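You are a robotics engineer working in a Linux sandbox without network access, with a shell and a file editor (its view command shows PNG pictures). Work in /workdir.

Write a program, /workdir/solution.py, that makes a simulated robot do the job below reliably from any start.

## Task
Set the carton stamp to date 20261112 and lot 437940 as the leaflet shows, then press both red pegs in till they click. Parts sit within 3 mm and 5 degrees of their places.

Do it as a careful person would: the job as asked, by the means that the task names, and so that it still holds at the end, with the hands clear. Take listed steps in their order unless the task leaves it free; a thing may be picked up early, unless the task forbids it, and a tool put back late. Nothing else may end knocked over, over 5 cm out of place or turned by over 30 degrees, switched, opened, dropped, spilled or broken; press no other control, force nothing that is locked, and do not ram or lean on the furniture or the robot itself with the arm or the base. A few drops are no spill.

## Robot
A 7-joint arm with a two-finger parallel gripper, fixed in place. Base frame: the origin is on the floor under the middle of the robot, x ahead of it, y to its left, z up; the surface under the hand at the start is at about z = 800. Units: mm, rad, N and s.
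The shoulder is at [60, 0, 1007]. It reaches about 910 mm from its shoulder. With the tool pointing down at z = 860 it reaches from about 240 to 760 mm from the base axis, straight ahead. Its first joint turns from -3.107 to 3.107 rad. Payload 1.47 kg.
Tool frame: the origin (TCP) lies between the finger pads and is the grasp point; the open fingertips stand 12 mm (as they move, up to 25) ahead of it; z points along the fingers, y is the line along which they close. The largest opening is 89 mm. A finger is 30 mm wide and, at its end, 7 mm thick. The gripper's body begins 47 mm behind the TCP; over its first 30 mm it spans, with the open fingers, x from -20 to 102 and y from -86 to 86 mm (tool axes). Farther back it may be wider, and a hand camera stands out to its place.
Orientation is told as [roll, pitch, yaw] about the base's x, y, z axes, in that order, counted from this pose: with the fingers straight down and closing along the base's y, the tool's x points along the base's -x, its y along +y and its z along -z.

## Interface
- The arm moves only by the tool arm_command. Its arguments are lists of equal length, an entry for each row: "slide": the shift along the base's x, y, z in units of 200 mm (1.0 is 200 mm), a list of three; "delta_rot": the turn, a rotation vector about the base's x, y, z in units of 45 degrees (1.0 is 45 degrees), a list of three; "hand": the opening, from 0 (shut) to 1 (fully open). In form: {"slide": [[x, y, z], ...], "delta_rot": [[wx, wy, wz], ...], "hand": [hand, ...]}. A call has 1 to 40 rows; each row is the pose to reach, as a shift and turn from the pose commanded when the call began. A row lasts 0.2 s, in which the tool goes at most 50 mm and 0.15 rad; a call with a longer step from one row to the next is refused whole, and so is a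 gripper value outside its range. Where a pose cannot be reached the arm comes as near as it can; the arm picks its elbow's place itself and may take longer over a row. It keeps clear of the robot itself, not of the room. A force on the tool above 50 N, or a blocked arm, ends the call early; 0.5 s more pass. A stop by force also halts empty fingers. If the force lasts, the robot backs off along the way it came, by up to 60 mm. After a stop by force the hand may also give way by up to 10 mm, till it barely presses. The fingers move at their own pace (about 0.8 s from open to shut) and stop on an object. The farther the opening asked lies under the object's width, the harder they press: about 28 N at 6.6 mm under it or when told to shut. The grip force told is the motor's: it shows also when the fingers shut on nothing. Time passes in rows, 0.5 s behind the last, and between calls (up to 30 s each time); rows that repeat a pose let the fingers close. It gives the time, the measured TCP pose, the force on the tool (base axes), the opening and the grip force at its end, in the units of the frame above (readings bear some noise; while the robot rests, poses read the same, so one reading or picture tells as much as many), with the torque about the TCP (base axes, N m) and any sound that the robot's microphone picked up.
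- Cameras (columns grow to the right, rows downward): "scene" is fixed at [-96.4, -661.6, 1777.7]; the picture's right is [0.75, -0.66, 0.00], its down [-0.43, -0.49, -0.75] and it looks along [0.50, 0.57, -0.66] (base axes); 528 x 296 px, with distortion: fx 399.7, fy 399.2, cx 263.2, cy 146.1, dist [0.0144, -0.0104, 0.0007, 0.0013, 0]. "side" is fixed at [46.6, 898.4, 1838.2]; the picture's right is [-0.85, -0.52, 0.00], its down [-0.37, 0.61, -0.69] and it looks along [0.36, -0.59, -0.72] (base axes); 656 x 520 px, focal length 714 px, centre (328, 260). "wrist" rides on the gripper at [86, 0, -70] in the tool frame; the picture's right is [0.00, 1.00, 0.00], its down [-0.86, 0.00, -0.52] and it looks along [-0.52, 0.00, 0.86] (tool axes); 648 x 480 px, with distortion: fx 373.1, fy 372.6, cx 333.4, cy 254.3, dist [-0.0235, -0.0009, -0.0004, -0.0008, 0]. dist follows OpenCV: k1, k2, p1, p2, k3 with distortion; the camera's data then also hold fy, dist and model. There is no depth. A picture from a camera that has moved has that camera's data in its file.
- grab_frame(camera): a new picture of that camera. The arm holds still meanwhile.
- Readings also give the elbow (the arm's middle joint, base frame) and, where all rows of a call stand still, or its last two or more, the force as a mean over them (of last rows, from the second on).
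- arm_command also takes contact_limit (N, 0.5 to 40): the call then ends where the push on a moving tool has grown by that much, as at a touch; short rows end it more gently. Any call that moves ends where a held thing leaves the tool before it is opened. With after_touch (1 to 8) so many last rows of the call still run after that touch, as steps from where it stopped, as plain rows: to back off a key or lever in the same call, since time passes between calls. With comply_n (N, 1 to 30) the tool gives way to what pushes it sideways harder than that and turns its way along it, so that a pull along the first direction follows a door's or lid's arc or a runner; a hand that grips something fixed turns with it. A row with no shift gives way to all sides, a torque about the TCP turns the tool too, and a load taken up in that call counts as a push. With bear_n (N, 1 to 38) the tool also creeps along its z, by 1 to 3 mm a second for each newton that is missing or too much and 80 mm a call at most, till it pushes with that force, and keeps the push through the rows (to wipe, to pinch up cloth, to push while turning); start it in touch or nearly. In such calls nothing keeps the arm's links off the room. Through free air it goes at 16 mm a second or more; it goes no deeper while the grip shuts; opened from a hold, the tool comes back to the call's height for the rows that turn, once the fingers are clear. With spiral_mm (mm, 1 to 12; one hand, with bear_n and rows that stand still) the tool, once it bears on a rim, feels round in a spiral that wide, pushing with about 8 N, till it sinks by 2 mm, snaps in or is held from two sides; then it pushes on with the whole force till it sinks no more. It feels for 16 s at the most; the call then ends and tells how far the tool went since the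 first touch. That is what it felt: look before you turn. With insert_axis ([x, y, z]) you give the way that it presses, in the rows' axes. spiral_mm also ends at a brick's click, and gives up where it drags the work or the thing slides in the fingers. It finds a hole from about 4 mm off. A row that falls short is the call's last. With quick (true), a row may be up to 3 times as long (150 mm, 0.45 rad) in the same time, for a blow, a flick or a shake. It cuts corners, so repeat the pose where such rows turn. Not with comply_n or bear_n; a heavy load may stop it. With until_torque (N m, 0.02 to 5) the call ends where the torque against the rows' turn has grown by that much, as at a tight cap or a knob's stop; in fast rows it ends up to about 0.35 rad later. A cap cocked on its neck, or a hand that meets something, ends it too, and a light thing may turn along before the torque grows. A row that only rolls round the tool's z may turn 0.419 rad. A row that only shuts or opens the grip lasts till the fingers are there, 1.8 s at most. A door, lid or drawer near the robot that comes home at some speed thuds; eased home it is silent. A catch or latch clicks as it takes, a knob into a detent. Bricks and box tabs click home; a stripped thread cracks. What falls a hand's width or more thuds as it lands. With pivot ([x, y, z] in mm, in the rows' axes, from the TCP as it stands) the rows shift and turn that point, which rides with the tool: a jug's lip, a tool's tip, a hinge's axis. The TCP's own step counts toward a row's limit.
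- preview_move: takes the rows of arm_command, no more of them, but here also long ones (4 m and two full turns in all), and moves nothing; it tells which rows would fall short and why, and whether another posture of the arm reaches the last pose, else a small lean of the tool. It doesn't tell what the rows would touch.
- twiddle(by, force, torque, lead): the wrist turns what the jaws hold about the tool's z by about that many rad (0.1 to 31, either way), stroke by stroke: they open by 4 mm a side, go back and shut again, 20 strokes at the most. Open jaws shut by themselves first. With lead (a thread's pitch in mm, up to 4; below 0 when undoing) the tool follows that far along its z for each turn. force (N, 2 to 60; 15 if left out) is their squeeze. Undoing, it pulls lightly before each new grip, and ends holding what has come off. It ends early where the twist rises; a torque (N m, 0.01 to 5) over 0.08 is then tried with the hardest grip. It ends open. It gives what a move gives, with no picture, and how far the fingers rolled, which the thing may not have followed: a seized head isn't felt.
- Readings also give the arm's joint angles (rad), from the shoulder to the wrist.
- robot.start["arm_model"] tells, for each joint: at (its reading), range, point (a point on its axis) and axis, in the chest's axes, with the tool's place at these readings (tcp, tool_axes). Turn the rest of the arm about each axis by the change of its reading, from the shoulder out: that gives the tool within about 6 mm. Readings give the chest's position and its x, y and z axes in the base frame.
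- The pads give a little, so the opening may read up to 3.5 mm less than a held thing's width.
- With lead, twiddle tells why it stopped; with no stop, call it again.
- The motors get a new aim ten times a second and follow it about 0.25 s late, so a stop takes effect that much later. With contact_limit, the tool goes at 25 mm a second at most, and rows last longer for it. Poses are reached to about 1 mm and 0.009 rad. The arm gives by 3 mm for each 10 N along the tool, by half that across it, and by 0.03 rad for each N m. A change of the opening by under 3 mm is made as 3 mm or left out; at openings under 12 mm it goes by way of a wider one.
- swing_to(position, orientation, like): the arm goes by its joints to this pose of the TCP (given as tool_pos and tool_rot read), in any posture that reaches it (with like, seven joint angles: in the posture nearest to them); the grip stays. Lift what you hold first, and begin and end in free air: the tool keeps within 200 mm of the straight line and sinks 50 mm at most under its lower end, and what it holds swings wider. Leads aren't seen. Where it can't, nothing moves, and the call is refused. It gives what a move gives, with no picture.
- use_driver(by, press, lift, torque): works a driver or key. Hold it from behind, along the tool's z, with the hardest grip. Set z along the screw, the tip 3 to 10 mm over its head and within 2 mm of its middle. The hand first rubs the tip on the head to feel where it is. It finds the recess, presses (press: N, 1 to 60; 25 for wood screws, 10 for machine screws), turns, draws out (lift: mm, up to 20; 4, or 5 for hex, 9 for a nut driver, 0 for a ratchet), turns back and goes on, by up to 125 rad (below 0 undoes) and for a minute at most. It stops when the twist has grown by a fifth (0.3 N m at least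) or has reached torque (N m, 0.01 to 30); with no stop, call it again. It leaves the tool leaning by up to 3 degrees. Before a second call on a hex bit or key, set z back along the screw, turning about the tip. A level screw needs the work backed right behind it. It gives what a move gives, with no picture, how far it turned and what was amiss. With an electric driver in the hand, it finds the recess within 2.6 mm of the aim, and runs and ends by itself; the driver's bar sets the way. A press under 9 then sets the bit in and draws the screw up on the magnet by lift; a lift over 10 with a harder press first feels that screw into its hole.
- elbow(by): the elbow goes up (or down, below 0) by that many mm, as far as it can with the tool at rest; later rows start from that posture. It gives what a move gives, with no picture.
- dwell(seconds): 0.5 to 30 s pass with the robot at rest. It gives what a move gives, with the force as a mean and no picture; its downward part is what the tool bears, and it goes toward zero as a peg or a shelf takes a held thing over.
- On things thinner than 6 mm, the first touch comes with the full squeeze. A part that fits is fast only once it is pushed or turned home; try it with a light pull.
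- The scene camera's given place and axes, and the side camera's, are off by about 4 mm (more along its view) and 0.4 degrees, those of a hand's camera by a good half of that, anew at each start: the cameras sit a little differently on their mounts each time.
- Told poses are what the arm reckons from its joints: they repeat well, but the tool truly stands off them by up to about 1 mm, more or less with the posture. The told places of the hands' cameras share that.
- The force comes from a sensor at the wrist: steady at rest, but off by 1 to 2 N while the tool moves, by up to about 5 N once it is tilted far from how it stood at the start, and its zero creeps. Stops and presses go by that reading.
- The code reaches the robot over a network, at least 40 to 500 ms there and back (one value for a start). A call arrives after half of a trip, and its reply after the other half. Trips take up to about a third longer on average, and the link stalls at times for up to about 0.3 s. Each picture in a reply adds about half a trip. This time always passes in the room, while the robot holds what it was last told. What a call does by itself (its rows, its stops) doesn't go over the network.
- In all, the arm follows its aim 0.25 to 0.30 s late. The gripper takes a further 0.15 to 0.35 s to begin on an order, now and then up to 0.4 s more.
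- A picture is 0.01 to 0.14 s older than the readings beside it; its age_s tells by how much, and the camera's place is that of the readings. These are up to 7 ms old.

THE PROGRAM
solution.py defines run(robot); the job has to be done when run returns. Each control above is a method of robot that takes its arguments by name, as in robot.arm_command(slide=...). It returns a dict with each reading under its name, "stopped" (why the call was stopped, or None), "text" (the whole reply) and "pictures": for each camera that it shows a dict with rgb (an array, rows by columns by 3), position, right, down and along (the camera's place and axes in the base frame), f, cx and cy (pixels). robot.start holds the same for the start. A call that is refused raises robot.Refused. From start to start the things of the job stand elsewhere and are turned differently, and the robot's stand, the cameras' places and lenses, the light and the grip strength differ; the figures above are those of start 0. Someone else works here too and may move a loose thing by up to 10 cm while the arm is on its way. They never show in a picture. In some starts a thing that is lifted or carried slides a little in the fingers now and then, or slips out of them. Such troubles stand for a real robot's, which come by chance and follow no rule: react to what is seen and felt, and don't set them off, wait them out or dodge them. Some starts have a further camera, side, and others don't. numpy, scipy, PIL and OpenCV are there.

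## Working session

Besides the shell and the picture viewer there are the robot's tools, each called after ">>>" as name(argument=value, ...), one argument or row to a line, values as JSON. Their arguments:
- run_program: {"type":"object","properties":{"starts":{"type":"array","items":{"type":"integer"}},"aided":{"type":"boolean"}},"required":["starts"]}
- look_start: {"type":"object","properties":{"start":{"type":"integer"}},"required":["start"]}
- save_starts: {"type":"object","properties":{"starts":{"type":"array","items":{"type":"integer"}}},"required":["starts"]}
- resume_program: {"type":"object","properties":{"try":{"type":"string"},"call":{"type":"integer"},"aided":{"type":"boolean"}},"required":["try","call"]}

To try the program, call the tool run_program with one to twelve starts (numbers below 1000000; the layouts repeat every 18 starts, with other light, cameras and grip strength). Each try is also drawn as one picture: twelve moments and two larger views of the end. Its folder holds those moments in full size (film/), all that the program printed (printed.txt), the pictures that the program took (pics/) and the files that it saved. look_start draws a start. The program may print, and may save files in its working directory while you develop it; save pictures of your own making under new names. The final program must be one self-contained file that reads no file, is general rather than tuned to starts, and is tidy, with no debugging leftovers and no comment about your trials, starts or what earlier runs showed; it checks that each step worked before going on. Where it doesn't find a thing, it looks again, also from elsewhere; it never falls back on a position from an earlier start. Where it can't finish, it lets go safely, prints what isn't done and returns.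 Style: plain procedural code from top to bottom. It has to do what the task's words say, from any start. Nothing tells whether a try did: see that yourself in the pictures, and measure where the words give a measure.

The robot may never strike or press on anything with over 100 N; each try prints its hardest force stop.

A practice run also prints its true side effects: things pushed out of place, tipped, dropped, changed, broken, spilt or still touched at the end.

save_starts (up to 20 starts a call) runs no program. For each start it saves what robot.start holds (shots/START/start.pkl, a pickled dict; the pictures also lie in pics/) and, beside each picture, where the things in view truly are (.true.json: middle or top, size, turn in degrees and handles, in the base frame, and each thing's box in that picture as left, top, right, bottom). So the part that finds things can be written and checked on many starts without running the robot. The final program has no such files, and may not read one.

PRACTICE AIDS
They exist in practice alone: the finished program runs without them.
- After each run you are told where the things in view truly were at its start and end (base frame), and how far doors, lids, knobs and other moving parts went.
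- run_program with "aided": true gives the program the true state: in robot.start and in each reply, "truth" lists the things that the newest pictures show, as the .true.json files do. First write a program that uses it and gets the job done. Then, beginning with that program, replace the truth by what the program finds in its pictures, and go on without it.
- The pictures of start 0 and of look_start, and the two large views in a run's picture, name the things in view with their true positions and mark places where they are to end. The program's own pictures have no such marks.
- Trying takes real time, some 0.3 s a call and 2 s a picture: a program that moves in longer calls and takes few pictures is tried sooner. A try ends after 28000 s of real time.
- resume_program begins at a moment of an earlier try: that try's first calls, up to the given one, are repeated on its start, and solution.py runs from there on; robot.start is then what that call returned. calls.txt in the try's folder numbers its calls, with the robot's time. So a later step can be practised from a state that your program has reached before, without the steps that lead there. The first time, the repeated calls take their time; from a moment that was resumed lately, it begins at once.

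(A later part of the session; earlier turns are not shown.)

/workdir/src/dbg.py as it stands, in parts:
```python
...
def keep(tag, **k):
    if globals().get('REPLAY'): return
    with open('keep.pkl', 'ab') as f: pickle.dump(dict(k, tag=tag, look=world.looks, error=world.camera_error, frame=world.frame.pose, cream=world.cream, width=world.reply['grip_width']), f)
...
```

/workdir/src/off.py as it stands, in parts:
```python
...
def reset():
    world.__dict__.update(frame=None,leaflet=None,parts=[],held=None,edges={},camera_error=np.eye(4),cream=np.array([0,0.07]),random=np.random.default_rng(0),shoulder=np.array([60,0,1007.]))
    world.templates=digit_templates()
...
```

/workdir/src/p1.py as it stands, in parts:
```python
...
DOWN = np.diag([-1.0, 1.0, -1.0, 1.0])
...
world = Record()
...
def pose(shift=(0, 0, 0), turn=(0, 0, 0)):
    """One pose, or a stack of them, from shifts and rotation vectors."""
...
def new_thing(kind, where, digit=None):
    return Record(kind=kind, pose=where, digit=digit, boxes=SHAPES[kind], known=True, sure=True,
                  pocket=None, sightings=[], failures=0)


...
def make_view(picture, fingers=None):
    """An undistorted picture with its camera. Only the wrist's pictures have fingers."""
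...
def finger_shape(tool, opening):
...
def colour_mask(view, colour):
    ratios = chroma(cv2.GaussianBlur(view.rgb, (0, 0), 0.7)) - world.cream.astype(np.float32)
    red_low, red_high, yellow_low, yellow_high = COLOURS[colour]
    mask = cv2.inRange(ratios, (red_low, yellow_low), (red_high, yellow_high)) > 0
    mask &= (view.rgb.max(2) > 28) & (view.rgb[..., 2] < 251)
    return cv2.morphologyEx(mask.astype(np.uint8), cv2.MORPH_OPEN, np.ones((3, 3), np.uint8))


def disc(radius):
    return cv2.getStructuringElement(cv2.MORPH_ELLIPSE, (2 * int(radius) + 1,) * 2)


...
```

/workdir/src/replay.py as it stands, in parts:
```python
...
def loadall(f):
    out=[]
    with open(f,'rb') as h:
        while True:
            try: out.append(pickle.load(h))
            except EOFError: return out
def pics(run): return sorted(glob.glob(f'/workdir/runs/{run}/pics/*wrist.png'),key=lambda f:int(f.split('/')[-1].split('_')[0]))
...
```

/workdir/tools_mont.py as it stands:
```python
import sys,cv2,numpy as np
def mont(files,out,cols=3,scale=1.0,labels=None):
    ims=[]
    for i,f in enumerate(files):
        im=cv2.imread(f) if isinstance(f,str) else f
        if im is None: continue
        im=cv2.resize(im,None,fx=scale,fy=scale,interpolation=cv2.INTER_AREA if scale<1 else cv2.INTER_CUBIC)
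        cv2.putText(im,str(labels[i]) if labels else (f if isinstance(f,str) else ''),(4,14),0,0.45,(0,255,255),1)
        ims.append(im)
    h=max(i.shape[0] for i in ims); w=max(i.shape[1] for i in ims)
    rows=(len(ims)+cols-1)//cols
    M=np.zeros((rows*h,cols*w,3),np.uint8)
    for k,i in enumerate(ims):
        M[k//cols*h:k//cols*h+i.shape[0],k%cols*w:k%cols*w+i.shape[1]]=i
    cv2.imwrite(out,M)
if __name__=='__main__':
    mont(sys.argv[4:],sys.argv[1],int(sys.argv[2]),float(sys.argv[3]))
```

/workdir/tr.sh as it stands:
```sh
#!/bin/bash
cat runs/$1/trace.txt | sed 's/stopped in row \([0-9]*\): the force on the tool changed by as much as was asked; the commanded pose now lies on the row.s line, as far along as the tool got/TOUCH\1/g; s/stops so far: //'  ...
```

>>> run_program(
  starts=[0,3,1,2],
)

```text
start 0: the program ran to its end; ended at 1487 s after 741 calls; force stops 0; side effects: none; picture: runs/010_start0/film.png
truly, at the start (base frame, mm): brass stamp frame middle [627.0, 40.0, 817.0], turned -90.0 degrees; number two type block middle [761.0, 261.0, 815.0], turned 150.0 degrees; number zero type block middle [570.0, 471.0, 815.0], turned -156.0 degrees; number two type block middle [719.0, 455.0, 815.0], turned 165.0 degrees; number six type block middle [487.0, -70.0, 815.0], turned -88.0 degrees; number one type block middle [761.0, 92.0, 815.0], turned 175.0 degrees; number one type block middle [490.0, 149.0, 815.0], turned -5.0 degrees; number one type block middle [719.0, 127.0, 815.0], turned 171.0 degrees; number two type block middle [390.0, 100.0, 815.0], turned 159.0 degrees; number four type block middle [427.0, -76.0, 815.0], turned 10.0 degrees; number three type block middle [426.0, 27.0, 815.0], turned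 -67.0 degrees; number seven type block middle [455.0, -268.0, 815.0], turned 6.0 degrees; number nine type block middle [500.0, -222.0, 815.0], turned 113.0 degrees; number four type block middle [537.0, -6.0, 815.0], turned -9.0 degrees; number zero type block middle [671.0, 408.0, 815.0], turned 165.0 degrees; red locking peg middle [470.0, 316.0, 810.0], turned -130.0 degrees
truly, at the end (base frame, mm): brass stamp frame middle [627.0, 40.0, 817.0], turned -90.0 degrees; number two type block middle [658.0, 88.0, 820.0], turned -90.0 degrees; number zero type block middle [570.0, 471.0, 815.0], turned -156.0 degrees; number two type block middle [658.0, -32.0, 820.0], turned -90.0 degrees; number six type block middle [658.0, 64.0, 820.0], turned -90.0 degrees; number one type block middle [658.0, 17.0, 820.0], turned -90.0 degrees; number one type block middle [658.0, -8.0, 820.0], turned -90.0 degrees; number one type block middle [658.0, 40.0, 820.0], turned -90.0 degrees; number two type block middle [658.0, 136.0, 820.0], turned -90.0 degrees; number four type block middle [602.0, 88.0, 820.0], turned -90.0 degrees; number three type block middle [486.0, 51.0, 815.0], turned -72.0 degrees; number seven type block middle [455.0, -268.0, 815.0], turned 6.0 degrees; number nine type block middle [500.0, -222.0, 815.0], turned 113.0 degrees; number four type block middle [537.0, -6.0, 815.0], turned -9.0 degrees; number zero type block middle [658.0, 112.0, 820.0], turned -90.0 degrees; red locking peg middle [470.0, 316.0, 810.0], turned -130.0 degrees
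Stopped: no block 3 was found
Not done, by row and pocket: lot 4, lot 5, lot 6, lot 7, lot 8, date 9, lot 9

start 3: the program ran to its end; ended at 3561 s after 2069 calls; force stops 0; side effects: none; picture: runs/010_start3/film.png
truly, at the start (base frame, mm): brass stamp frame middle [637.0, 116.0, 817.0], turned -88.0 degrees; number two type block middle [734.0, 4.0, 815.0], turned 19.0 degrees; number zero type block middle [610.0, 479.0, 815.0], turned 11.0 degrees; number two type block middle [354.0, 292.0, 815.0], turned -91.0 degrees; number six type block middle [519.0, -139.0, 815.0], turned 79.0 degrees; number one type block middle [762.0, 140.0, 815.0], turned -103.0 degrees; number one type block middle [485.0, 219.0, 815.0], turned -6.0 degrees; number one type block middle [492.0, 78.0, 815.0], turned -52.0 degrees; number two type block middle [765.0, 194.0, 815.0], turned 120.0 degrees; number four type block middle [715.0, -217.0, 821.0], turned 66.0 degrees; number three type block middle [483.0, 328.0, 815.0], turned -34.0 degrees; number seven type block middle [422.0, -175.0, 815.0], turned 85.0 degrees; number nine type block middle [590.0, -64.0, 815.0], turned -89.0 degrees; number four type block middle [524.0, -19.0, 815.0], turned 41.0 degrees; number zero type block middle [790.0, 407.0, 815.0], turned 41.0 degrees; red locking peg middle [449.0, -13.0, 810.0], turned -6.0 degrees
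truly, at the end (base frame, mm): brass stamp frame middle [635.0, 115.0, 817.0], turned -88.0 degrees; number two type block middle [668.0, 44.0, 820.0], turned -88.0 degrees; number zero type block middle [663.0, 188.0, 820.0], turned -88.0 degrees; number two type block middle [664.0, 164.0, 820.0], turned -88.0 degrees; number six type block middle [665.0, 139.0, 820.0], turned -88.0 degrees; number one type block middle [666.0, 115.0, 820.0], turned -88.0 degrees; number one type block middle [666.0, 91.0, 820.0], turned -88.0 degrees; number one type block middle [667.0, 68.0, 820.0], turned -88.0 degrees; number two type block middle [663.0, 211.0, 820.0], turned -88.0 degrees; number four type block middle [611.0, 66.0, 820.0], turned -88.0 degrees; number three type block middle [609.0, 138.0, 820.0], turned -88.0 degrees; number seven type block middle [609.0, 114.0, 820.0], turned -88.0 degrees; number nine type block middle [610.0, 90.0, 820.0], turned -88.0 degrees; number four type block middle [608.0, 161.0, 820.0], turned -88.0 degrees; number zero type block middle [531.0, 170.0, 815.0], turned -90.0 degrees; red locking peg middle [449.0, -13.0, 810.0], turned -6.0 degrees
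Stopped: no block 0 was found
Not done, by row and pocket: lot 8, date 9, lot 9

start 1: the program ran to its end; ended at 1510 s after 927 calls; force stops 0; side effects: none; picture: runs/010_start1/film.png
truly, at the start (base frame, mm): brass stamp frame middle [673.0, 10.0, 817.0], turned 86.0 degrees; number two type block middle [544.0, 118.0, 815.0], turned -2.0 degrees; number zero type block middle [447.0, 223.0, 815.0], turned 35.0 degrees; number two type block middle [549.0, 400.0, 815.0], turned -60.0 degrees; number six type block middle [681.0, -360.0, 815.0], turned 73.0 degrees; number one type block middle [558.0, 176.0, 815.0], turned 98.0 degrees; number one type block middle [471.0, 91.0, 815.0], turned 176.0 degrees; number one type block middle [690.0, 403.0, 815.0], turned 143.0 degrees; number two type block middle [823.0, 335.0, 815.0], turned 13.0 degrees; number four type block middle [572.0, -11.0, 815.0], turned -39.0 degrees; number three type block middle [510.0, 286.0, 815.0], turned -30.0 degrees; number seven type block middle [476.0, -145.0, 815.0], turned -21.0 degrees; number nine type block middle [570.0, 44.0, 815.0], turned 143.0 degrees; number four type block middle [497.0, 17.0, 815.0], turned 103.0 degrees; number zero type block middle [618.0, 253.0, 821.0], turned 86.0 degrees; red locking peg middle [402.0, 124.0, 810.0], turned -60.0 degrees
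truly, at the end (base frame, mm): brass stamp frame middle [673.0, 10.0, 817.0], turned 86.0 degrees; number two type block middle [635.0, -84.0, 820.0], turned 86.0 degrees; number zero type block middle [447.0, 223.0, 815.0], turned 35.0 degrees; number two type block middle [639.0, -36.0, 820.0], turned 86.0 degrees; number six type block middle [641.0, -12.0, 820.0], turned 86.0 degrees; number one type block middle [645.0, 60.0, 820.0], turned 86.0 degrees; number one type block middle [642.0, 12.0, 820.0], turned 86.0 degrees; number one type block middle [644.0, 36.0, 820.0], turned 86.0 degrees; number two type block middle [647.0, 84.0, 820.0], turned 86.0 degrees; number four type block middle [695.0, -39.0, 820.0], turned 86.0 degrees; number three type block middle [510.0, 286.0, 815.0], turned -30.0 degrees; number seven type block middle [476.0, -145.0, 815.0], turned -21.0 degrees; number nine type block middle [570.0, 44.0, 815.0], turned 143.0 degrees; number four type block middle [497.0, 17.0, 815.0], turned 103.0 degrees; number zero type block middle [638.0, -60.0, 820.0], turned 86.0 degrees; red locking peg middle [402.0, 124.0, 810.0], turned -60.0 degrees
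Stopped: no block 3 was found
Not done, by row and pocket: lot 4, lot 5, lot 6, lot 7, lot 8, date 9, lot 9

start 2: the program ran to its end; ended at 1573 s after 800 calls; force stops 0; side effects: none; picture: runs/010_start2/film.png
truly, at the start (base frame, mm): brass stamp frame middle [526.0, -59.0, 817.0], turned 3.0 degrees; number two type block middle [688.0, 133.0, 815.0], turned -147.0 degrees; number zero type block middle [597.0, 55.0, 815.0], turned -132.0 degrees; number two type block middle [352.0, 162.0, 815.0], turned 64.0 degrees; number six type block middle [495.0, -299.0, 815.0], turned 107.0 degrees; number one type block middle [729.0, 403.0, 815.0], turned -59.0 degrees; number one type block middle [594.0, 109.0, 815.0], turned -151.0 degrees; number one type block middle [686.0, 470.0, 815.0], turned 147.0 degrees; number two type block middle [576.0, 435.0, 815.0], turned -178.0 degrees; number four type block middle [644.0, -232.0, 821.0], turned -172.0 degrees; number three type block middle [522.0, 201.0, 815.0], turned 9.0 degrees; number seven type block middle [438.0, -193.0, 815.0], turned 75.0 degrees; number nine type block middle [717.0, -100.0, 815.0], turned 10.0 degrees; number four type block middle [664.0, 59.0, 815.0], turned -145.0 degrees; number zero type block middle [510.0, 89.0, 815.0], turned 158.0 degrees; red locking peg middle [414.0, 283.0, 810.0], turned 71.0 degrees
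truly, at the end (base frame, mm): 
Stopped: the block 2 could not be set in
Not done, by row and pocket: date 8, lot 3, lot 4, lot 5, lot 6, lot 7, lot 8, date 9, lot 9
```

```bash
cd /workdir; ./tr.sh 010_start0 170 | head -130
```

```text
0s L0 find_frame [627.  43.] 3.05 2
30s L9 find_frame [628.  37.] 7.59 9
30s L9 leaflet [824. 142.] 3.74
30s L9 carton [652. 553.] 1.77
30s L9 board [631. 290.] 4.65
30s L9 board [ 609. -190.] 2.72
49s L13 frame [627.4  39.9] 0.73 [0.7 2.1 2.9] [0.07 0.16]
49s L13 parts 3 6 4 0 0 2 1 2 5 7 9 1? 4 1 2 5 8 8 peg? peg? block? block? block? block? block? block?
56s L14 take 2 0.78 [-0.1  0.1  0. ] z 799.5 lean 1 open 41
65s L15 gripped 0.49 [ 0.1 -0.1 -0. ] [-0.1  0.2 -0.1] [-0.  -0.1 -0.1] 27.9
72s L16 grip 0.56 0.49 0.2
72s L16 frame 0.62 [ 0.1 -0.1 -0.3]
79s L16 in (30.5, 0) [-1.  -0.2 17.8] [ 0.2 -0.1 -0.1] [0.0, -0.6, 1.8] lean 0 []
82s L17 sits 0.89 [ 0.6  0.2 -0.5] 0.4
86s L18 take 0 0.88 [0.2 0.  0. ] z 799.8 lean 12 open 41
96s L19 gripped 0.52 [-0.1  0.1  0. ] [0.3 0.2 0.3] [-0.2 -0.   0.3] 27.9
109s L20 grip 0.45 0.52 0.0
109s L20 frame 0.76 [-0.4 -1.2  0.6]
114s L20 in (30.5, 1) [ 0.3 -0.2 18.8] [-1.5  0.4 -0.5] [0.6, 2.1, 2.3] lean 10 []
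117s L21 sits 0.86 [-0.7  0.6 -0.3] 1.2
121s L22 take 2 0.76 [-0.1  0.1  0. ] z 800.0 lean 21 open 41
128s L23 gripped 0.44 [-0.  -0.1 -0. ] [-0.7 -0.5  0.9] [-0.1  0.2  0.2] 27.9
136s L24 grip 0.6 0.44 0.4
136s L24 frame 0.76 [-0.1  0.5 -0.4]
142s L24 in (30.5, 2) [-0.2  0.2 18.5] [ 0.2 -0.   0.5] [-0.6, 0.0, 3.2] lean 20 []
146s L25 gone block None [634. 169. 814.] [0.]
146s L25 sits 0.83 [ 0.7 -0.  -0.1] 0.7
150s L26 take 6 0.7 [ 0.1 -0.   0. ] z 799.5 lean 1 open 41
158s L27 gripped 0.42 [ 0.2 -0.2 -0. ] [-0.3  0.4 -0.7] [0.3 0.2 0.3] 27.9
164s L28 grip 0.41 0.42 0.6
164s L28 frame 0.71 [0.2 0.3 0.5]
168s L28 in (30.5, 3) [ 0.2  0.3 17.8] [0.4 0.3 9.7] [-0.5, -0.1, 0.3] lean 0 ["TOUCH7"]
171s L28 spiral [ 0.8 -0.2 -0.7] [0.1, -0.2, 1.1] ['mean force: [-1.79, -0.5, 5.17]', 'the tool went since the first touch: [-1.1, -0.3, -10.6]', 'stopped in row 2: it sa
175s L29 sits 0.78 [0.4 0.3 0. ] 1.0
180s L30 take 1 0.64 [-0.   0.1  0. ] z 800.4 lean 1 open 41
188s L31 gripped 0.31 [ 0.6 -0.1  0. ] [ 0.2 -0.6 -0.1] [-0.1  0.1 -0. ] 27.9
195s L32 grip 0.39 0.31 0.0
195s L32 frame 0.72 [0.7 0.6 0.4]
200s L32 in (30.5, 4) [ 0.2 -0.2 18.8] [-0.1  0.1  0.1] [-1.0, 0.1, 2.7] lean 0 []
205s L33 sits 0.78 [0.4 0.3 0.2] 0.8
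209s L34 changed
228s L38 identify block 1 0.95 [0.86 0.86 0.85 0.69 0.49] [761.6  91.4 815.2] [-0.03  0.01  1.  ]
228s L38 gone block None [ 623. -609.  814.] [0.]
234s L39 take 1 0.76 [-0.1 -0.1  0. ] z 800.2 lean 0 open 41
241s L39 bad width 0.0
259s L43 identify block 1 0.95 [0.75 0.74 0.74 0.73 0.42] [490.6 149.2 814.7] [0.03 0.01 1.  ]
259s L43 gone block None [174. 261. 814.] [0.]
259s L43 gone block None [761.  91. 815.] [0.]
259s L43 gone block None [552. 144. 814.] [0.   0.72 0.   0.28]
278s L47 not identified block [635. 108. 815.]
278s L47 gone block 1 [635. 131. 815.] [0. 0. 0.]
278s L47 gone block None [550.  89. 814.] [0. 0. 0.]
295s L51 identify block 1 0.94 [0.84 0.84 0.84 0.83 0.48] [755.6 159.9 815.3] [-0.03 -0.01  1.  ]
302s L52 changed
319s L56 identify block 1 0.96 [0.84 0.83 0.83 0.83 0.51] [755.5 159.6 815. ] [0.02 0.01 1.  ]
325s L57 take 1 0.71 [-0.2 -0.3  0. ] z 800.1 lean 1 open 41
334s L58 gripped 0.47 [ 0.4 -0.   0. ] [-0.3 -0.  -1.1] [0.4 0.2 0.1] 27.9
341s L59 grip 0.55 0.47 0.1
341s L59 frame 0.72 [0.7 0.9 0.4]
345s L59 in (30.5, 5) [-0.1  0.2 18.1] [-0.3  0.1 -0.2] [0.3, -0.1, 1.4] lean 0 []
349s L60 sits 0.72 [ 0.3  0.3 -0. ] 0.7
364s L64 identify block 1 0.95 [0.75 0.75 0.7  0.47 0.44] [490.4 149.  814.6] [0.02 0.   1.  ]
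364s L64 gone block None [145. 882. 814.] [0.]
364s L64 gone block None [147. 720. 814.] [0.]
364s L64 gone block None [152. 583. 814.] [0.]
364s L64 gone block 1 [634. 120. 815.] [0.]
381s L68 identify block 1 0.96 [0.74 0.73 0.66 0.44 0.39] [490.6 149.2 815.2] [ 0.02 -0.01  1.  ]
381s L68 gone block None [ 635. -407.  814.] [0. 0.]
381s L68 gone block None [559.  29. 814.] [0.]
399s L72 identify block 1 0.96 [0.77 0.76 0.72 0.45 0.35] [490.3 148.9 814.8] [0.02 0.   1.  ]
399s L72 gone block None [546. 147. 814.] [0.   0.   0.   0.17]
399s L72 gone block 1 [634. 120. 815.] [0.]
416s L76 identify block 1 0.96 [0.76 0.75 0.42 0.42 0.36] [490.7 149.1 815. ] [-0.03  0.01  1.  ]
416s L76 gone block None [559.  27. 814.] [0.]
434s L80 identify block 1 0.94 [0.77 0.76 0.75 0.47 0.43] [490.5 148.9 814.7] [-0.02  0.01  1.  ]
434s L80 gone block None [546. 146. 814.] [0.   0.   0.   0.12]
452s L84 not identified block [634. 120. 815.]
452s L84 gone block None [549.  99. 814.] [0. 0. 0.]
470s L88 identify block 1 0.94 [0.83 0.83 0.83 0.82 0.45] [490.7 149.1 814.8] [ 0.03 -0.01  1.  ]
470s L88 gone block 1 [635. 126. 815.] [0.]
478s L89 gone block None [542.  71. 814.] [0.]
478s L89 changed
492s L93 identify block 7 0.94 [0.74 0.73 0.72 0.72 0.47] [ 455.1 -268.4  815.2] [ 0.01 -0.01  1.  ]
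511s L97 identify block 1 0.94 [0.76 0.75 0.75 0.75 0.44] [490.4 149.1 815. ] [-0.02 -0.02  1.  ]
511s L97 gone block None [538. -64. 814.] [0.]
518s L98 gone block None [550. 101. 814.] [0.]
518s L98 gone block None [546. 148. 814.] [0.]
518s L98 changed
534s L102 identify block 1 0.94 [0.85 0.84 0.84 0.84 0.44] [490.6 149.4 815.1] [-0.02 -0.01  1.  ]
534s L102 gone block None [131. 522. 814.] [0.]
534s L102 gone block 1 [630.  35. 815.] [0.]
552s L106 not identified block [636. 125. 815.]
552s L106 gone block None [ 277. -448.  814.] [0.]
552s L106 gone block None [542.  67. 814.] [0. 0.]
568s L110 identify block 1 0.93 [0.88 0.88 0.88 0.88 0.48] [490.6 149.2 815. ] [-0.03  0.    1.  ]
568s L110 gone block 1 [635. 125. 815.] [0.]
576s L111 gone block None [542.  70. 814.] [0.]
576s L111 take 1 0.66 [-0.2 -0.1  0. ] z 800.1 lean 1 open 41
584s L112 gripped 0.47 [-0.4  0.  -0. ] [-0.4  0.3  0.1] [ 0.1 -0.1  0.1] 27.9
591s L113 grip 0.33 0.47 0.0
591s L113 SLID 0.47 [-2.7  0.2  3.3] [ 0.1 -1.8  0.1]
591s L113 frame 0.62 [-0.6 -1.1  0.2]
598s L113 in (30.5, 6) [-0.2  0.1 17.7] [-0.2  0.7  0.1] [-1.6, 1.6, 2.5] lean 0 []
603s L114 sits 0.78 [-0.3  0.3 -0.5] 1.3
609s L115 take 2 0.96 [ 0. -0.  0.] z 800.6 lean 42 open 35
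617s L116 gripped 0.82 [ 0.  -0.2  0. ] [ 0.4  0.1 -0.8] [ 0.  -0.1  0.1] 27.9
626s L117 grip 0.69 0.82 0.0
626s L117 frame 0.69 [ 0.5 -0.6  0.3]
631s L117 in (30.5, 7) [ 0.   0.1 17.5] [-0.6 -0.   0.6] [0.9, 1.0, 3.0] lean 40 []
635s L118 sits 0.94 [-0.1  0.1 -0.2] 0.5
644s L119 changed
658s L123 identify block 4 0.94 [0.71 0.71 0.7  0.6  0.47] [427.4 -76.4 814.6] [-0.02 -0.    1.  ]
674s L127 identify block 4 0.93 [0.71 0.71 0.7  0.68 0.51] [427.2 -76.3 814.7] [0.01 0.01 1.  ]
674s L127 gone block None [136. 375. 814.] [0.]
674s L127 gone block None [ 62. 771. 814.] [0.]
674s L127 gone block None [115. 327. 814.] [0.]
674s L127 gone block None [132. 518. 814.] [0.]
674s L127 gone block None [ 353. -474.  814.] [0.]
690s L131 identify block 4 0.94 [0.72 0.71 0.7  0.7  0.48] [427.2 -76.5 814.7] [0.02 0.01 1.  ]
706s L135 identify block 4 0.93 [0.72 0.71 0.71 0.7  0.48] [427.4 -76.4 814.9] [0.01 0.01 1.  ]
706s L135 gone block None [ 431. -572.  814.] [0.11]
721s L139 identify block 4 0.94 [0.77 0.76 0.76 0.75 0.46] [427.2 -76.4 814.9] [0.01 0.01 1.  ]
727s L140 take 4 0.66 [ 0.  -0.1  0. ] z 800.2 lean 1 open 41
734s L141 gripped 0.47 [ 0.1 -0.  -0. ] [ 0.3 -0.7 -0.3] [0.4 0.3 0. ] 27.9
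741s L142 grip 0.37 0.47 0.1
741s L142 frame 0.81 [-1.  -0.8  0.6]
746s L142 in (-25.5, 2) [ 0.1 -0.  18.1] [-0.4  0.6 -0.4] [0.7, 0.1, 1.1] lean 0 []
750s L143 gone block None [543.  64. 814.] [0.]
750s L143 sits 0.78 [-0.7  0.  -0.1] 1.5
753s L144 changed
```

```bash
cd /workdir && ./tr.sh 010_start0 170 | sed -n 130,400p | grep -v "gone block None" | head -40; echo; ./tr.sh 010_start1 170 | grep -v "gone block None\|frame 0\.\| grip 0" | head -100
```

```text
753s L144 changed
767s L148 identify block 3 0.93 [0.79 0.79 0.79 0.78 0.48] [426.4  27.2 815. ] [-0.03 -0.03  1.  ]
772s L149 take 3 0.79 [-0.1 -0.1  0. ] z 800.1 lean 1 open 41
781s L150 gripped 0.44 [ 0.5 -0.1 -0. ] [ 0.2  0.1 -0.3] [ 0.2 -0.  -0.1] 27.9
783s L150 SHORT stopped in row 4: the held thing left the tool; the commanded pose is now the measured one [ 0.5 -0.1  0.2] [0.0, 0.4, -0.2] [0.042, -0.244, 0.014, 2.531,
783s L150 LOST 3 [428.  23. 892.] stopped in row 4: the held thing left the tool; the commanded pose is now the measured one
811s L157 not identified block [660.   7. 815.]
827s L161 not identified block [635. 104. 815.]
827s L161 gone block 1 [635. 127. 815.] [0. 0.]
827s L161 gone block 1 [637.  80. 815.] [0.]
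841s L165 identify block None 0.0 [0.73 0.72 0.68 0.52 0.47] [486.4  51.6 814.7] [ 0.01  0.01 -1.  ]
858s L169 identify block 4 0.06 [0.25 0.17 0.15 0.14 0.14] [566.5  44.8 797.9] [-1.   -0.03 -0.01]
858s L169 not identified block [547.  54. 814.]
858s L169 gone block 1 [636.  25. 815.] [0. 0.]
876s L173 not identified block [484.  50. 815.]
893s L177 not identified block [556.  42. 814.]
893s L177 gone block 1 [636. -14. 815.] [0. 0.]
910s L181 not identified block [552.  52. 814.]
910s L181 gone block 1 [638. 125. 815.] [0.]
926s L185 not identified block [551.  68. 814.]
926s L185 gone block 1 [638. 101. 815.] [0.]
943s L189 not identified block [552.  67. 814.]
943s L189 gone block 1 [633. 118. 815.] [0. 0.]
958s L193 not identified block [551.  81. 814.]
958s L193 gone block 1 [635. 103. 815.] [0.]
958s L193 gone block 1 [636.  34. 815.] [0. 0.]
975s L197 not identified block [552.  74. 814.]
991s L201 not identified block [557.  53. 814.]
991s L201 gone block 1 [643.  76. 812.] [0.]
1008s L205 not identified block [552.  58. 814.]
1024s L209 not identified block [551.  73. 814.]
1024s L209 gone block 1 [635. 102. 815.] [0.]
1024s L209 gone block 1 [636.  79. 815.] [0.]
1041s L213 not identified block [551.  70. 814.]
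1057s L217 not identified block [557.  53. 814.]
1057s L217 gone block 1 [636.  79. 815.] [0.]
1074s L221 not identified block [552.  59. 814.]
1074s L221 gone block 1 [636.  95. 815.] [0.]
1090s L225 not identified block [551.  74. 814.]
1090s L225 gone block 1 [638.  79. 815.] [0.]

0s L0 find_frame [675.   6.] 3.37 2
23s L9 find_frame [673.  11.] 6.92 9
23s L9 leaflet [800.  49.] 4.52
23s L9 carton [656. 558.] 1.48
23s L9 board [633. 291.] 4.53
23s L9 board [ 630. -209.] 4.02
40s L13 frame [672.8  10.9] 0.66 [ 0.3 -0.3  0.6] [0.02 0.06]
40s L13 parts 1 2 1 3 2 0 6 2 8 1 8 4 7 0 4 5 9 5 peg? peg? block? block? block?
48s L14 take 2 0.77 [-0.4 -0.   0. ] z 800.6 lean 1 open 41
55s L15 gripped 0.45 [ 0.5  0.6 -0. ] [-0.3  0.1 -0.4] [-0.1 -0.1  0.3] 28.0
64s L16 in (30.5, 0) [ 0.  -0.1 17.1] [-0.  0. 10.] [-0.5, -0.2, 0.0] lean 0 ["TOUCH6"]
67s L16 spiral [ 0.3  0.8 -0.1] [0.7, -0.3, 1.4] ['mean force: [-1.59, -0.07, 4.79]', 'the tool went since the first touch: [-0.5, 0.4, -10.1]', 'stopped in row 2: it san
70s L17 sits 0.9 [-0.2  0.9  0.2] 1.4
72s L18 take 0 0.89 [ 0. -0.  0.] z 806.5 lean 2 open 41
79s L19 gripped 0.58 [-0.2  0.7  0. ] [-0.   1.   0.4] [-0.1 -0.   0.2] 28.0
90s L20 in (30.5, 1) [ 0.3  0.4 18.1] [-0.7  0.  -0.1] [-1.7, 0.2, 3.0] lean 0 []
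94s L21 sits 0.91 [-0.5  0.6  0.1] 1.3
101s L22 changed
107s L23 take 2 0.85 [ 0. -0.  0.] z 799.9 lean 1 open 41
113s L24 gripped 0.55 [ 0.3  0.7 -0. ] [0.7 0.1 0. ] [ 0.1 -0.1 -0.3] 28.0
124s L25 in (30.5, 2) [-0.2  0.1 17.4] [-0.3 -0.2  9.4] [-0.8, -0.1, 1.3] lean 0 ["TOUCH7"]
129s L25 spiral [-1.3 -0.  -0.9] [-0.1, 0.2, 0.2] ['mean force: [-3.65, -0.24, 6.28]', 'the tool went since the first touch: [-0.3, -0.8, -10.3]', 'stopped in row 2: it s
132s L26 sits 0.91 [-0.7  0.6  0.3] 1.4
135s L27 take 6 0.7 [ 0.  -0.6  0. ] z 800.1 lean 11 open 41
141s L28 gripped 0.6 [-1.1  0.7  0.2] [ 0.5  0.3 -0.3] [-0.5  0.   0. ] 28.0
150s L29 in (30.5, 3) [-0.3 -0.3 17.6] [-1.2 -0.   9.9] [-0.4, -0.4, 0.5] lean 10 ["TOUCH7"]
155s L29 spiral [-1.4  0.6 -0.8] [0.7, 0.0, 0.3] ['mean force: [-2.62, -1.47, 6.27]', 'the tool went since the first touch: [-0.6, -0.3, -10.3]', 'stopped in row 2: it sa
158s L30 sits 0.81 [-0.4  0.7  0.2] 1.3
162s L31 take 1 0.73 [-0.1 -0.1  0. ] z 799.4 lean 2 open 41
167s L32 gripped 0.6 [-0.8  0.5  0. ] [0.7 0.1 0.9] [-0.3  0.   0.1] 28.0
178s L33 in (30.5, 4) [-0.6 -0.6 17.1] [1.1 0.  9. ] [-0.5, 0.3, 0.5] lean 0 ["TOUCH7"]
182s L33 spiral [ 1.1  0.3 -1.7] [0.5, 0.9, 0.3] ['mean force: [-2.62, 1.46, 6.22]', 'the tool went since the first touch: [-0.5, 0.2, -10.6]', 'stopped in row 2: it sank
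186s L34 sits 0.83 [ 0.2  0.6 -0.1] 0.9
188s L35 take 1 0.98 [ 0.  -0.2  0. ] z 800.6 lean 40 open 41
195s L36 gripped 0.78 [-0.   0.5 -0. ] [ 0.5 -0.2  0.3] [ 0.1 -0.2 -0.1] 28.5
208s L37 in (30.5, 5) [-0.4 -0.7 18.9] [ 0.4 -0.   1.2] [-0.3, 0.0, 0.3] lean 40 ["TOUCH9"]
211s L38 sits 0.95 [-0.1  0.4 -0.1] 0.4
220s L42 identify block 1 0.94 [0.75 0.75 0.74 0.73 0.49] [558.5 176.8 815. ] [-0.   -0.01  1.  ]
234s L46 identify block 1 0.94 [0.65 0.65 0.64 0.63 0.4 ] [558.6 176.8 815.4] [ 0.01 -0.02  1.  ]
249s L50 identify block 1 0.94 [0.67 0.67 0.66 0.65 0.45] [558.2 176.7 814.8] [0.01 0.01 1.  ]
264s L54 identify block 1 0.95 [0.71 0.71 0.71 0.69 0.45] [558.6 177.4 815.5] [-0.01 -0.03  1.  ]
278s L58 identify block 1 0.93 [0.8  0.8  0.79 0.74 0.48] [558.6 176.8 815.3] [-0.01  0.03  1.  ]
283s L59 changed
296s L63 identify block 1 0.94 [0.76 0.74 0.74 0.73 0.44] [558.9 177.1 815.1] [0.01 0.01 1.  ]
311s L67 not identified block [622. -73. 815.]
326s L71 identify block 1 0.94 [0.84 0.83 0.83 0.81 0.5 ] [558.6 176.8 815.5] [-0.01  0.02  1.  ]
330s L72 changed
343s L76 identify block 1 0.94 [0.74 0.73 0.73 0.72 0.43] [558.8 177.2 815. ] [0.01 0.02 1.  ]
358s L80 identify block 1 0.93 [0.65 0.65 0.65 0.64 0.45] [558.5 177.4 815.3] [0.01 0.   1.  ]
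372s L84 identify block 1 0.94 [0.8  0.79 0.79 0.78 0.45] [558.7 177.  815.2] [-0.01  0.    1.  ]
377s L85 changed
389s L89 identify block 1 0.94 [0.75 0.74 0.74 0.72 0.41] [558.6 177.2 815.2] [-0.   -0.02  1.  ]
404s L93 identify block 1 0.95 [0.74 0.73 0.73 0.73 0.48] [558.6 177.2 815.3] [0.01 0.03 1.  ]
418s L97 identify block 1 0.93 [0.73 0.72 0.65 0.65 0.49] [558.4 176.7 815.4] [0.01 0.02 1.  ]
433s L101 identify block 1 0.94 [0.64 0.63 0.63 0.62 0.43] [558.4 177.2 815.2] [-0.01 -0.02  1.  ]
448s L105 identify block 1 0.94 [0.83 0.83 0.82 0.81 0.47] [558.7 176.8 815.4] [-0.01  0.02  1.  ]
452s L106 changed
464s L110 identify block 1 0.94 [0.72 0.72 0.71 0.7  0.44] [558.4 177.  815.1] [0.01 0.02 1.  ]
480s L114 identify block 1 0.95 [0.73 0.72 0.72 0.71 0.46] [558.5 177.2 815.3] [-0.01 -0.    1.  ]
494s L118 identify block 1 0.93 [0.84 0.84 0.83 0.82 0.49] [558.7 176.7 815.4] [ 0.01 -0.02  1.  ]
499s L119 changed
511s L123 identify block 1 0.93 [0.72 0.7  0.7  0.69 0.43] [558.5 177.3 815.1] [-0.02  0.02  1.  ]
526s L127 identify block 1 0.94 [0.71 0.7  0.7  0.69 0.45] [558.5 177.4 815.6] [0.01 0.03 1.  ]
540s L131 identify block 1 0.94 [0.84 0.83 0.83 0.83 0.46] [558.5 176.9 815.1] [ 0.   -0.01  1.  ]
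545s L132 take 1 0.86 [-0.2  0.2  0. ] z 799.9 lean 22 open 41
551s L133 gripped 0.71 [-0.1  0.6  0. ] [-0.3 -0.2 -0.1] [-0.1 -0.  -0.2] 28.0
558s L134 in (30.5, 6) [-0.  -0.3 18.4] [ 1.   0.6 -0.5] [-0.1, 2.2, 2.6] lean 20 []
561s L135 sits 0.76 [0.1 1.  0.3] 0.9
575s L139 identify block 2 0.94 [0.85 0.84 0.84 0.56 0.55] [822.7 335.8 815.8] [ 0.03 -0.01  1.  ]
582s L140 take 2 0.79 [ 0.1 -0.3  0. ] z 800.0 lean 30 open 35
582s L140 no room
587s L141 changed
598s L145 identify block 2 0.94 [0.89 0.89 0.89 0.88 0.58] [822.7 335.8 815.3] [0.03 0.   1.  ]
606s L146 changed
617s L150 identify block 2 0.94 [0.87 0.87 0.87 0.86 0.53] [822.9 335.9 813.4] [ 0.02 -0.02  1.  ]
631s L154 identify block 2 0.92 [0.81 0.8  0.79 0.79 0.53] [822.4 336.2 816.6] [-0.03  0.02  1.  ]
641s L158 identify block 2 0.96 [0.89 0.89 0.89 0.88 0.5 ] [822.8 335.8 814. ] [-0.02  0.01  1.  ]
647s L159 changed
661s L163 identify block 2 0.94 [0.83 0.83 0.83 0.82 0.57] [822.5 336.  815.2] [-0.01 -0.02  1.  ]
670s L164 changed
683s L168 identify block 2 0.95 [0.86 0.86 0.85 0.82 0.57] [822.9 335.7 814.4] [0.02 0.01 1.  ]
690s L169 changed
707s L173 identify block 2 0.93 [0.72 0.72 0.71 0.7  0.47] [822.6 336.4 815.7] [ 0.03 -0.06  1.  ]
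718s L177 identify block 2 0.95 [0.8  0.79 0.79 0.78 0.53] [822.8 336.2 813. ] [ 0.02 -0.02  1.  ]
731s L181 identify block 2 0.93 [0.83 0.82 0.81 0.8  0.54] [822.6 335.8 816.2] [ 0.03 -0.01  1.  ]
741s L185 identify block 2 0.94 [0.84 0.82 0.82 0.82 0.5 ] [822.8 335.8 813.7] [-0.02  0.02  1.  ]
754s L189 identify block 2 0.94 [0.81 0.8  0.79 0.58 0.51] [822.7 335.9 816.1] [ 0.03 -0.01  1.  ]
759s L189 SHORT None [ 1.  -0.6  6.3] [-0.5, -0.5, 2.0] [0.44, 1.096, -0.019, 0.761, -0.11, 0.747, 0.248]
762s L189 SHORT None [-0.5  0.1 -7. ] [-0.7, -0.2, 0.5] [0.442, 1.005, -0.019, 0.857, -0.112, 0.749, 0.248]
766s L190 changed
776s L194 identify block 2 0.95 [0.79 0.78 0.78 0.78 0.49] [823.  335.9 813.1] [ 0.01 -0.02  1.  ]
789s L198 identify block 2 0.93 [0.77 0.77 0.76 0.65 0.49] [823.  335.6 815.4] [-0.03  0.01  1.  ]
799s L202 identify block 2 0.95 [0.81 0.81 0.81 0.79 0.49] [822.9 335.8 813.8] [-0.02  0.01  1.  ]
812s L206 identify block 2 0.92 [0.83 0.82 0.79 0.73 0.53] [822.9 335.7 815.7] [-0.03  0.01  1.  ]
818s L207 take 2 0.94 [-0.1 -0.2  0. ] z 800.3 lean 40 open 35
818s L207 no room
818s L207 BLOCKED 2 [823. 335. 815.]
832s L211 not identified block [848. 261. 814.]
847s L215 identify block 2 0.93 [0.78 0.78 0.76 0.75 0.48] [823.  336.4 815.3] [-0.03  0.03  1.  ]
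861s L219 identify block 2 0.94 [0.79 0.78 0.77 0.73 0.5 ] [823.1 335.7 815.4] [0.02 0.01 1.  ]
```

```bash
cd /workdir && ./tr.sh 010_start2 170 | grep -v "gone block None\|frame 0\.\| grip 0" | awk 'NR<75 || NR%6==0' | head -110
```

```text
0s L0 find_frame [526. -63.] 3.07 2
27s L9 find_frame [524. -61.] 6.19 9
27s L9 leaflet [796. -18.] 4.43
27s L9 carton [642. 552.] 1.55
27s L9 board [ 629. -210.] 4.51
27s L9 board [631. 288.] 4.46
47s L13 frame [525.7 -58.8] 0.69 [ 0.5 -2.3  0.2] [-0.01  0.08]
47s L13 parts 2 2 1 1 9 4 5 0 8 8 5 7 6 1 4 0 2 3 block? peg? peg? block? block? block? block? block? block? block?
55s L14 take 2 0.87 [-0.2  0.   0. ] z 799.3 lean 12 open 41
64s L15 gripped 0.41 [-0.9  1.1  0.2] [-0.3 -0.1  0.2] [-0.2 -0.1 -0.1] 28.1
68s L15 SHORT stopped in row 6: the held thing left the tool; the commanded pose is now the measured one [200.1 113.6  -0.4] [0.3, 0.0, -0.1] [0.073, 0.361, 0.056, 1.815,
68s L15 LOST 2 [633.  82. 894.] stopped in row 6: the held thing left the tool; the commanded pose is now the measured one
82s L19 take 2 0.82 [ 0.2 -0.   0. ] z 800.2 lean 1 open 41
90s L20 gripped 0.5 [ 0.3  1.  -0. ] [0.1 0.3 0.2] [-0.  -0.   0.1] 28.1
96s L21 SLID 0.64 [-3.6  0.3  3.2] [ 0.2  2.7 -0. ]
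102s L21 in (30.5, 0) [-0.2 -1.3 18.1] [-1.   0.7  9.2] [-0.3, -0.1, 0.2] lean 3 ["TOUCH6"]
107s L21 spiral [-3.7  0.2 -2.8] [-0.4, -0.1, 1.0] ['mean force: [-1.74, -0.07, 5.63]', 'the tool went since the first touch: [-2.9, -0.1, -11.9]', 'stopped in row 2: it 
110s L22 sits 0.8 [-0.1  0.6 -0.8] 1.0
116s L23 take 0 0.83 [-0.2  0.2  0. ] z 800.0 lean 1 open 41
124s L23 bad width 0.0
134s L24 take 0 0.86 [0.  0.1 0. ] z 799.7 lean 0 open 41
134s L24 no room
140s L25 changed
154s L29 identify block 0 0.92 [0.77 0.76 0.75 0.75 0.51] [510.9  88.9 814.5] [-0.04  0.02  1.  ]
171s L33 identify block 0 0.92 [0.67 0.66 0.66 0.66 0.51] [529.7  50.  814.4] [-0.01  0.01  1.  ]
181s L34 take 0 0.9 [ 0.2 -0.1  0. ] z 799.4 lean 1 open 41
187s L35 gripped 0.33 [-0.4  0.1  0. ] [0.3 0.3 0.2] [-0.1  0.1 -0. ] 28.1
189s L35 no insertion
196s L36 SLID 0.64 [-3.   1.1  2.7] [0.2 2.5 0. ]
201s L36 down [ 0.2  0.2 -2. ] [0.1, 0.0, -0.1] lean 3 0
220s L40 identify block 0 0.93 [0.77 0.76 0.76 0.75 0.46] [529.3  50.  814.9] [ 0.02 -0.02  1.  ]
236s L44 identify block 0 0.94 [0.78 0.77 0.76 0.76 0.45] [529.7  50.  815. ] [-0.03  0.02  1.  ]
253s L48 identify block 0 0.92 [0.77 0.76 0.76 0.75 0.49] [530.   49.5 814.6] [-0.01  0.03  1.  ]
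260s L49 take 0 0.81 [-0.1  0.4  0. ] z 799.9 lean 1 open 33
266s L50 gripped 0.47 [ 0.1  0.9 -0. ] [ 0.2  0.6 -0.4] [-0.  -0.1 -0.2] 20.2
282s L51 down [ 0.4 -0.1  0.1] [0.4, -0.2, 0.7] lean 0 0
289s L52 take 0 0.77 [-0.  0.  0.] z 800.0 lean 0 open 41
296s L53 gripped 0.57 [-0.4  0.9  0. ] [ 0.4  0.3 -0.1] [-0.   0.1 -0.3] 28.1
299s L53 SHORT stopped in row 5: the held thing left the tool; the commanded pose is now the measured one [29.7 32.3  0.4] [0.5, 0.0, 0.3] [0.079, -0.045, -0.073, 2.323, 
299s L53 LOST 0 [487.   2. 892.] stopped in row 5: the held thing left the tool; the commanded pose is now the measured one
327s L60 identify block 0 0.94 [0.7  0.7  0.7  0.69 0.47] [442.7 111.4 814.5] [-0.02 -0.01  1.  ]
343s L64 identify block 0 0.92 [0.79 0.78 0.78 0.78 0.5 ] [443.4 110.8 814.9] [-0.04 -0.01  1.  ]
350s L65 take 0 0.75 [-0.3 -0.   0. ] z 799.9 lean 1 open 41
357s L66 gripped 0.51 [-0.3  0.9 -0. ] [0.6 0.  0.3] [-0.1  0.1  0.1] 28.1
366s L67 in (30.5, 1) [ 0.  -0.4 18.6] [ 0.1 -0.1  0.4] [-1.7, 0.0, 4.8] lean 0 []
372s L68 sits 0.77 [-0.1  0.3 -0.4] 0.6
376s L69 take 2 0.94 [0.2 0.1 0. ] z 798.6 lean 2 open 41
382s L70 gripped 0.59 [-0.6  1.2  0. ] [ 0.1  0.3 -0.3] [ 0.1  0.3 -0.3] 28.1
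396s L71 in (30.5, 2) [ 0.2  0.  18.4] [-0.4  0.8 10. ] [0.0, -0.3, 0.5] lean 0 ["TOUCH6"]
400s L71 spiral [-0.7 -0.  -1. ] [-0.1, -0.4, 1.2] ['mean force: [-1.55, -0.69, 5.66]', 'the tool went since the first touch: [-0.5, -1.0, -11.1]', 'stopped in row 2: it 
403s L72 sits 0.78 [-0.6  0.5 -0.3] 1.2
408s L73 take 6 0.91 [ 0.1 -0.1  0. ] z 799.9 lean 2 open 41
415s L74 gripped 0.5 [-0.1  0.9 -0. ] [-0.5 -0.1 -0.5] [ 0.  -0.4  0.1] 28.1
425s L75 in (30.5, 3) [-0.   0.  18.2] [-0.   0.2 10.5] [-0.2, -0.2, 1.0] lean 0 ["TOUCH5"]
428s L75 spiral [-0.7 -0.2  0.3] [1.6, 0.1, 0.7] ['mean force: [-0.87, 0.15, 5.61]', 'the tool went since the first touch: [-0.7, -0.4, -10.4]', 'stopped in row 2: it san
432s L76 sits 0.91 [-0.6  0.2  0. ] 1.1
436s L77 take 1 0.65 [ 0.4 -0.5  0. ] z 800.0 lean 2 open 33
444s L78 gripped 0.61 [-1.1  0.9 -0. ] [0.2 0.2 0.5] [ 0.  -0.2 -0. ] 20.2
457s L79 down [ 1.  -0.8 -0. ] [1.0, -0.2, 3.2] lean 0 0
463s L80 take 1 0.78 [-0.  -0.1  0. ] z 799.6 lean 19 open 33
469s L81 gripped 0.52 [-0.1  0.9 -0. ] [-0.1 -0.1  0.3] [-0.1 -0.   0.1] 20.2
480s L82 down [ 0.  -0.1 -0. ] [0.4, 0.1, 0.8] lean 20 0
487s L83 take 1 0.79 [0.1 0.  0. ] z 798.9 lean 20 open 33
495s L84 gripped 0.55 [-0.1  0.8 -0.1] [ 0.8 -0.  -0.5] [ 0.1 -0.1 -0. ] 20.2
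508s L85 down [ 0.2  0.1 -0.6] [1.1, 0.6, 2.5] lean 20 0
515s L86 take 1 0.78 [ 0. -0.  0.] z 800.0 lean 0 open 41
522s L87 gripped 0.57 [-0.   0.9 -0. ] [-0.4  0.1  0.1] [-0.4  0.2 -0.1] 28.1
533s L88 in (30.5, 4) [-0.6 -0.2 18.7] [-0.5 -0.2 -0.1] [0.2, -0.2, 0.4] lean 0 ["TOUCH9"]
537s L89 sits 0.84 [-0.5  0.2 -0.2] 1.5
540s L90 take 1 0.68 [-0. -0.  0.] z 800.0 lean 0 open 41
546s L91 gripped 0.63 [ 0.1  0.9 -0. ] [-0.6 -0.1  0.4] [-0.3  0.1 -0.4] 28.1
557s L92 in (30.5, 5) [-0.2 -0.1 18.5] [-0.2 -0.1 10.6] [-0.2, -0.1, 0.2] lean 0 ["TOUCH7"]
561s L92 spiral [-1.1  0.1 -0.3] [0.5, -0.1, 0.4] ['mean force: [-1.85, 0.01, 5.68]', 'the tool went since the first touch: [-1.3, 0.3, -11.0]', 'stopped in row 2: it san
564s L93 sits 0.79 [-0.6  0.6 -0.2] 1.7
631s L109 identify block 1 0.96 [0.74 0.72 0.72 0.68 0.45] [590.3 110.1 814.4] [0.04 0.01 1.  ]
722s L130 identify block 1 0.95 [0.72 0.71 0.71 0.71 0.43] [590.3 110.2 814.5] [-0.04 -0.01  1.  ]
825s L154 identify block 1 0.95 [0.71 0.71 0.71 0.69 0.44] [590.3 110.  814.5] [-0.04 -0.    1.  ]
925s L178 identify block 1 0.93 [0.79 0.79 0.79 0.79 0.47] [590.4 109.8 814.8] [-0.03  0.    1.  ]
1025s L202 identify block 1 0.95 [0.72 0.71 0.71 0.71 0.44] [590.2 110.1 814.6] [0.04 0.01 1.  ]
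1100s L217 in (30.5, 6) [-0.5 -0.1 18.3] [ 0.2 -0.   0.6] [-1.9, 0.1, 4.0] lean 0 []
1183s L238 identify block None 0.0 [0.62 0.61 0.59 0.58 0.51] [712.7  64.6 814. ] [-0.    0.02 -1.  ]
1236s L249 not identified block [469.  17. 814.]
1284s L261 BLOCKED None [713.  65. 814.]
1336s L273 BLOCKED None [713.  65. 814.]
1394s L284 not identified block [482.  26. 814.]
1432s L291 SLID 0.6 [1.7 0.3 1.8] [ 0.   3.3 -0.1]
1474s L300 not identified block [602.  11. 814.]
1539s L316 not identified block [607.  11. 814.]
```

```bash
cd /workdir
cat > src/t9.py <<'EOF'
exec(open('/workdir/src/off.py').read())
from tools_mont import mont
import src.replay as R
def getviews(run):
    L=R.loadall(f'runs/{run}/replies.pkl'); st=L[0]
    tool0=pose(st['tool_pos'], Rotation.from_euler('xyz', st['tool_rot']).as_rotvec()) @ DOWN
    world.mount=np.linalg.inv(tool0)@make_view(st['pictures']['wrist']).pose
    fs=R.pics(run); out=[None]; w=89
    for n,k,r in L[1:]:
        if n=='grab_frame': out.append((fs[len(out)],r['pictures']['wrist'],w))
        elif 'grip_width' in r: w=r['grip_width']
    def V(i):
        f,p,w=out[i]; p=dict(p,rgb=cv2.imread(f)[:,:,::-1].copy()); v=make_view(p); v.tool=v.pose@np.linalg.inv(world.mount); v.fingers=finger_shape(v.tool,w); return v
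    K=R.loadall(f'runs/{run}/keep.pkl'); world.camera_error=K[0]['error']; world.cream=K[0]['cream']; world.frame=new_thing('frame',K[0]['frame'])
    V.count=len(out)
    return V,K
if __name__=='__main__' and len(sys.argv)>2:
    reset(); V,K=getviews(sys.argv[1]); ims=[]
    for i in map(int,sys.argv[2:]):
        v=V(i); m=cv2.morphologyEx(colour_mask(v,'block'),cv2.MORPH_CLOSE,disc(3)); im=v.rgb[:,:,::-1].copy()
        cs,_=cv2.findContours(m,cv2.RETR_LIST,cv2.CHAIN_APPROX_NONE); cv2.drawContours(im,cs,-1,(0,255,0),1); ims.append(im)
    mont(ims,'view/a.png',3,1,sys.argv[2:])
EOF
python3 src/t9.py 010_start0 2 7 12 174 175 176 177 166 167
```

```text
(no output)
```

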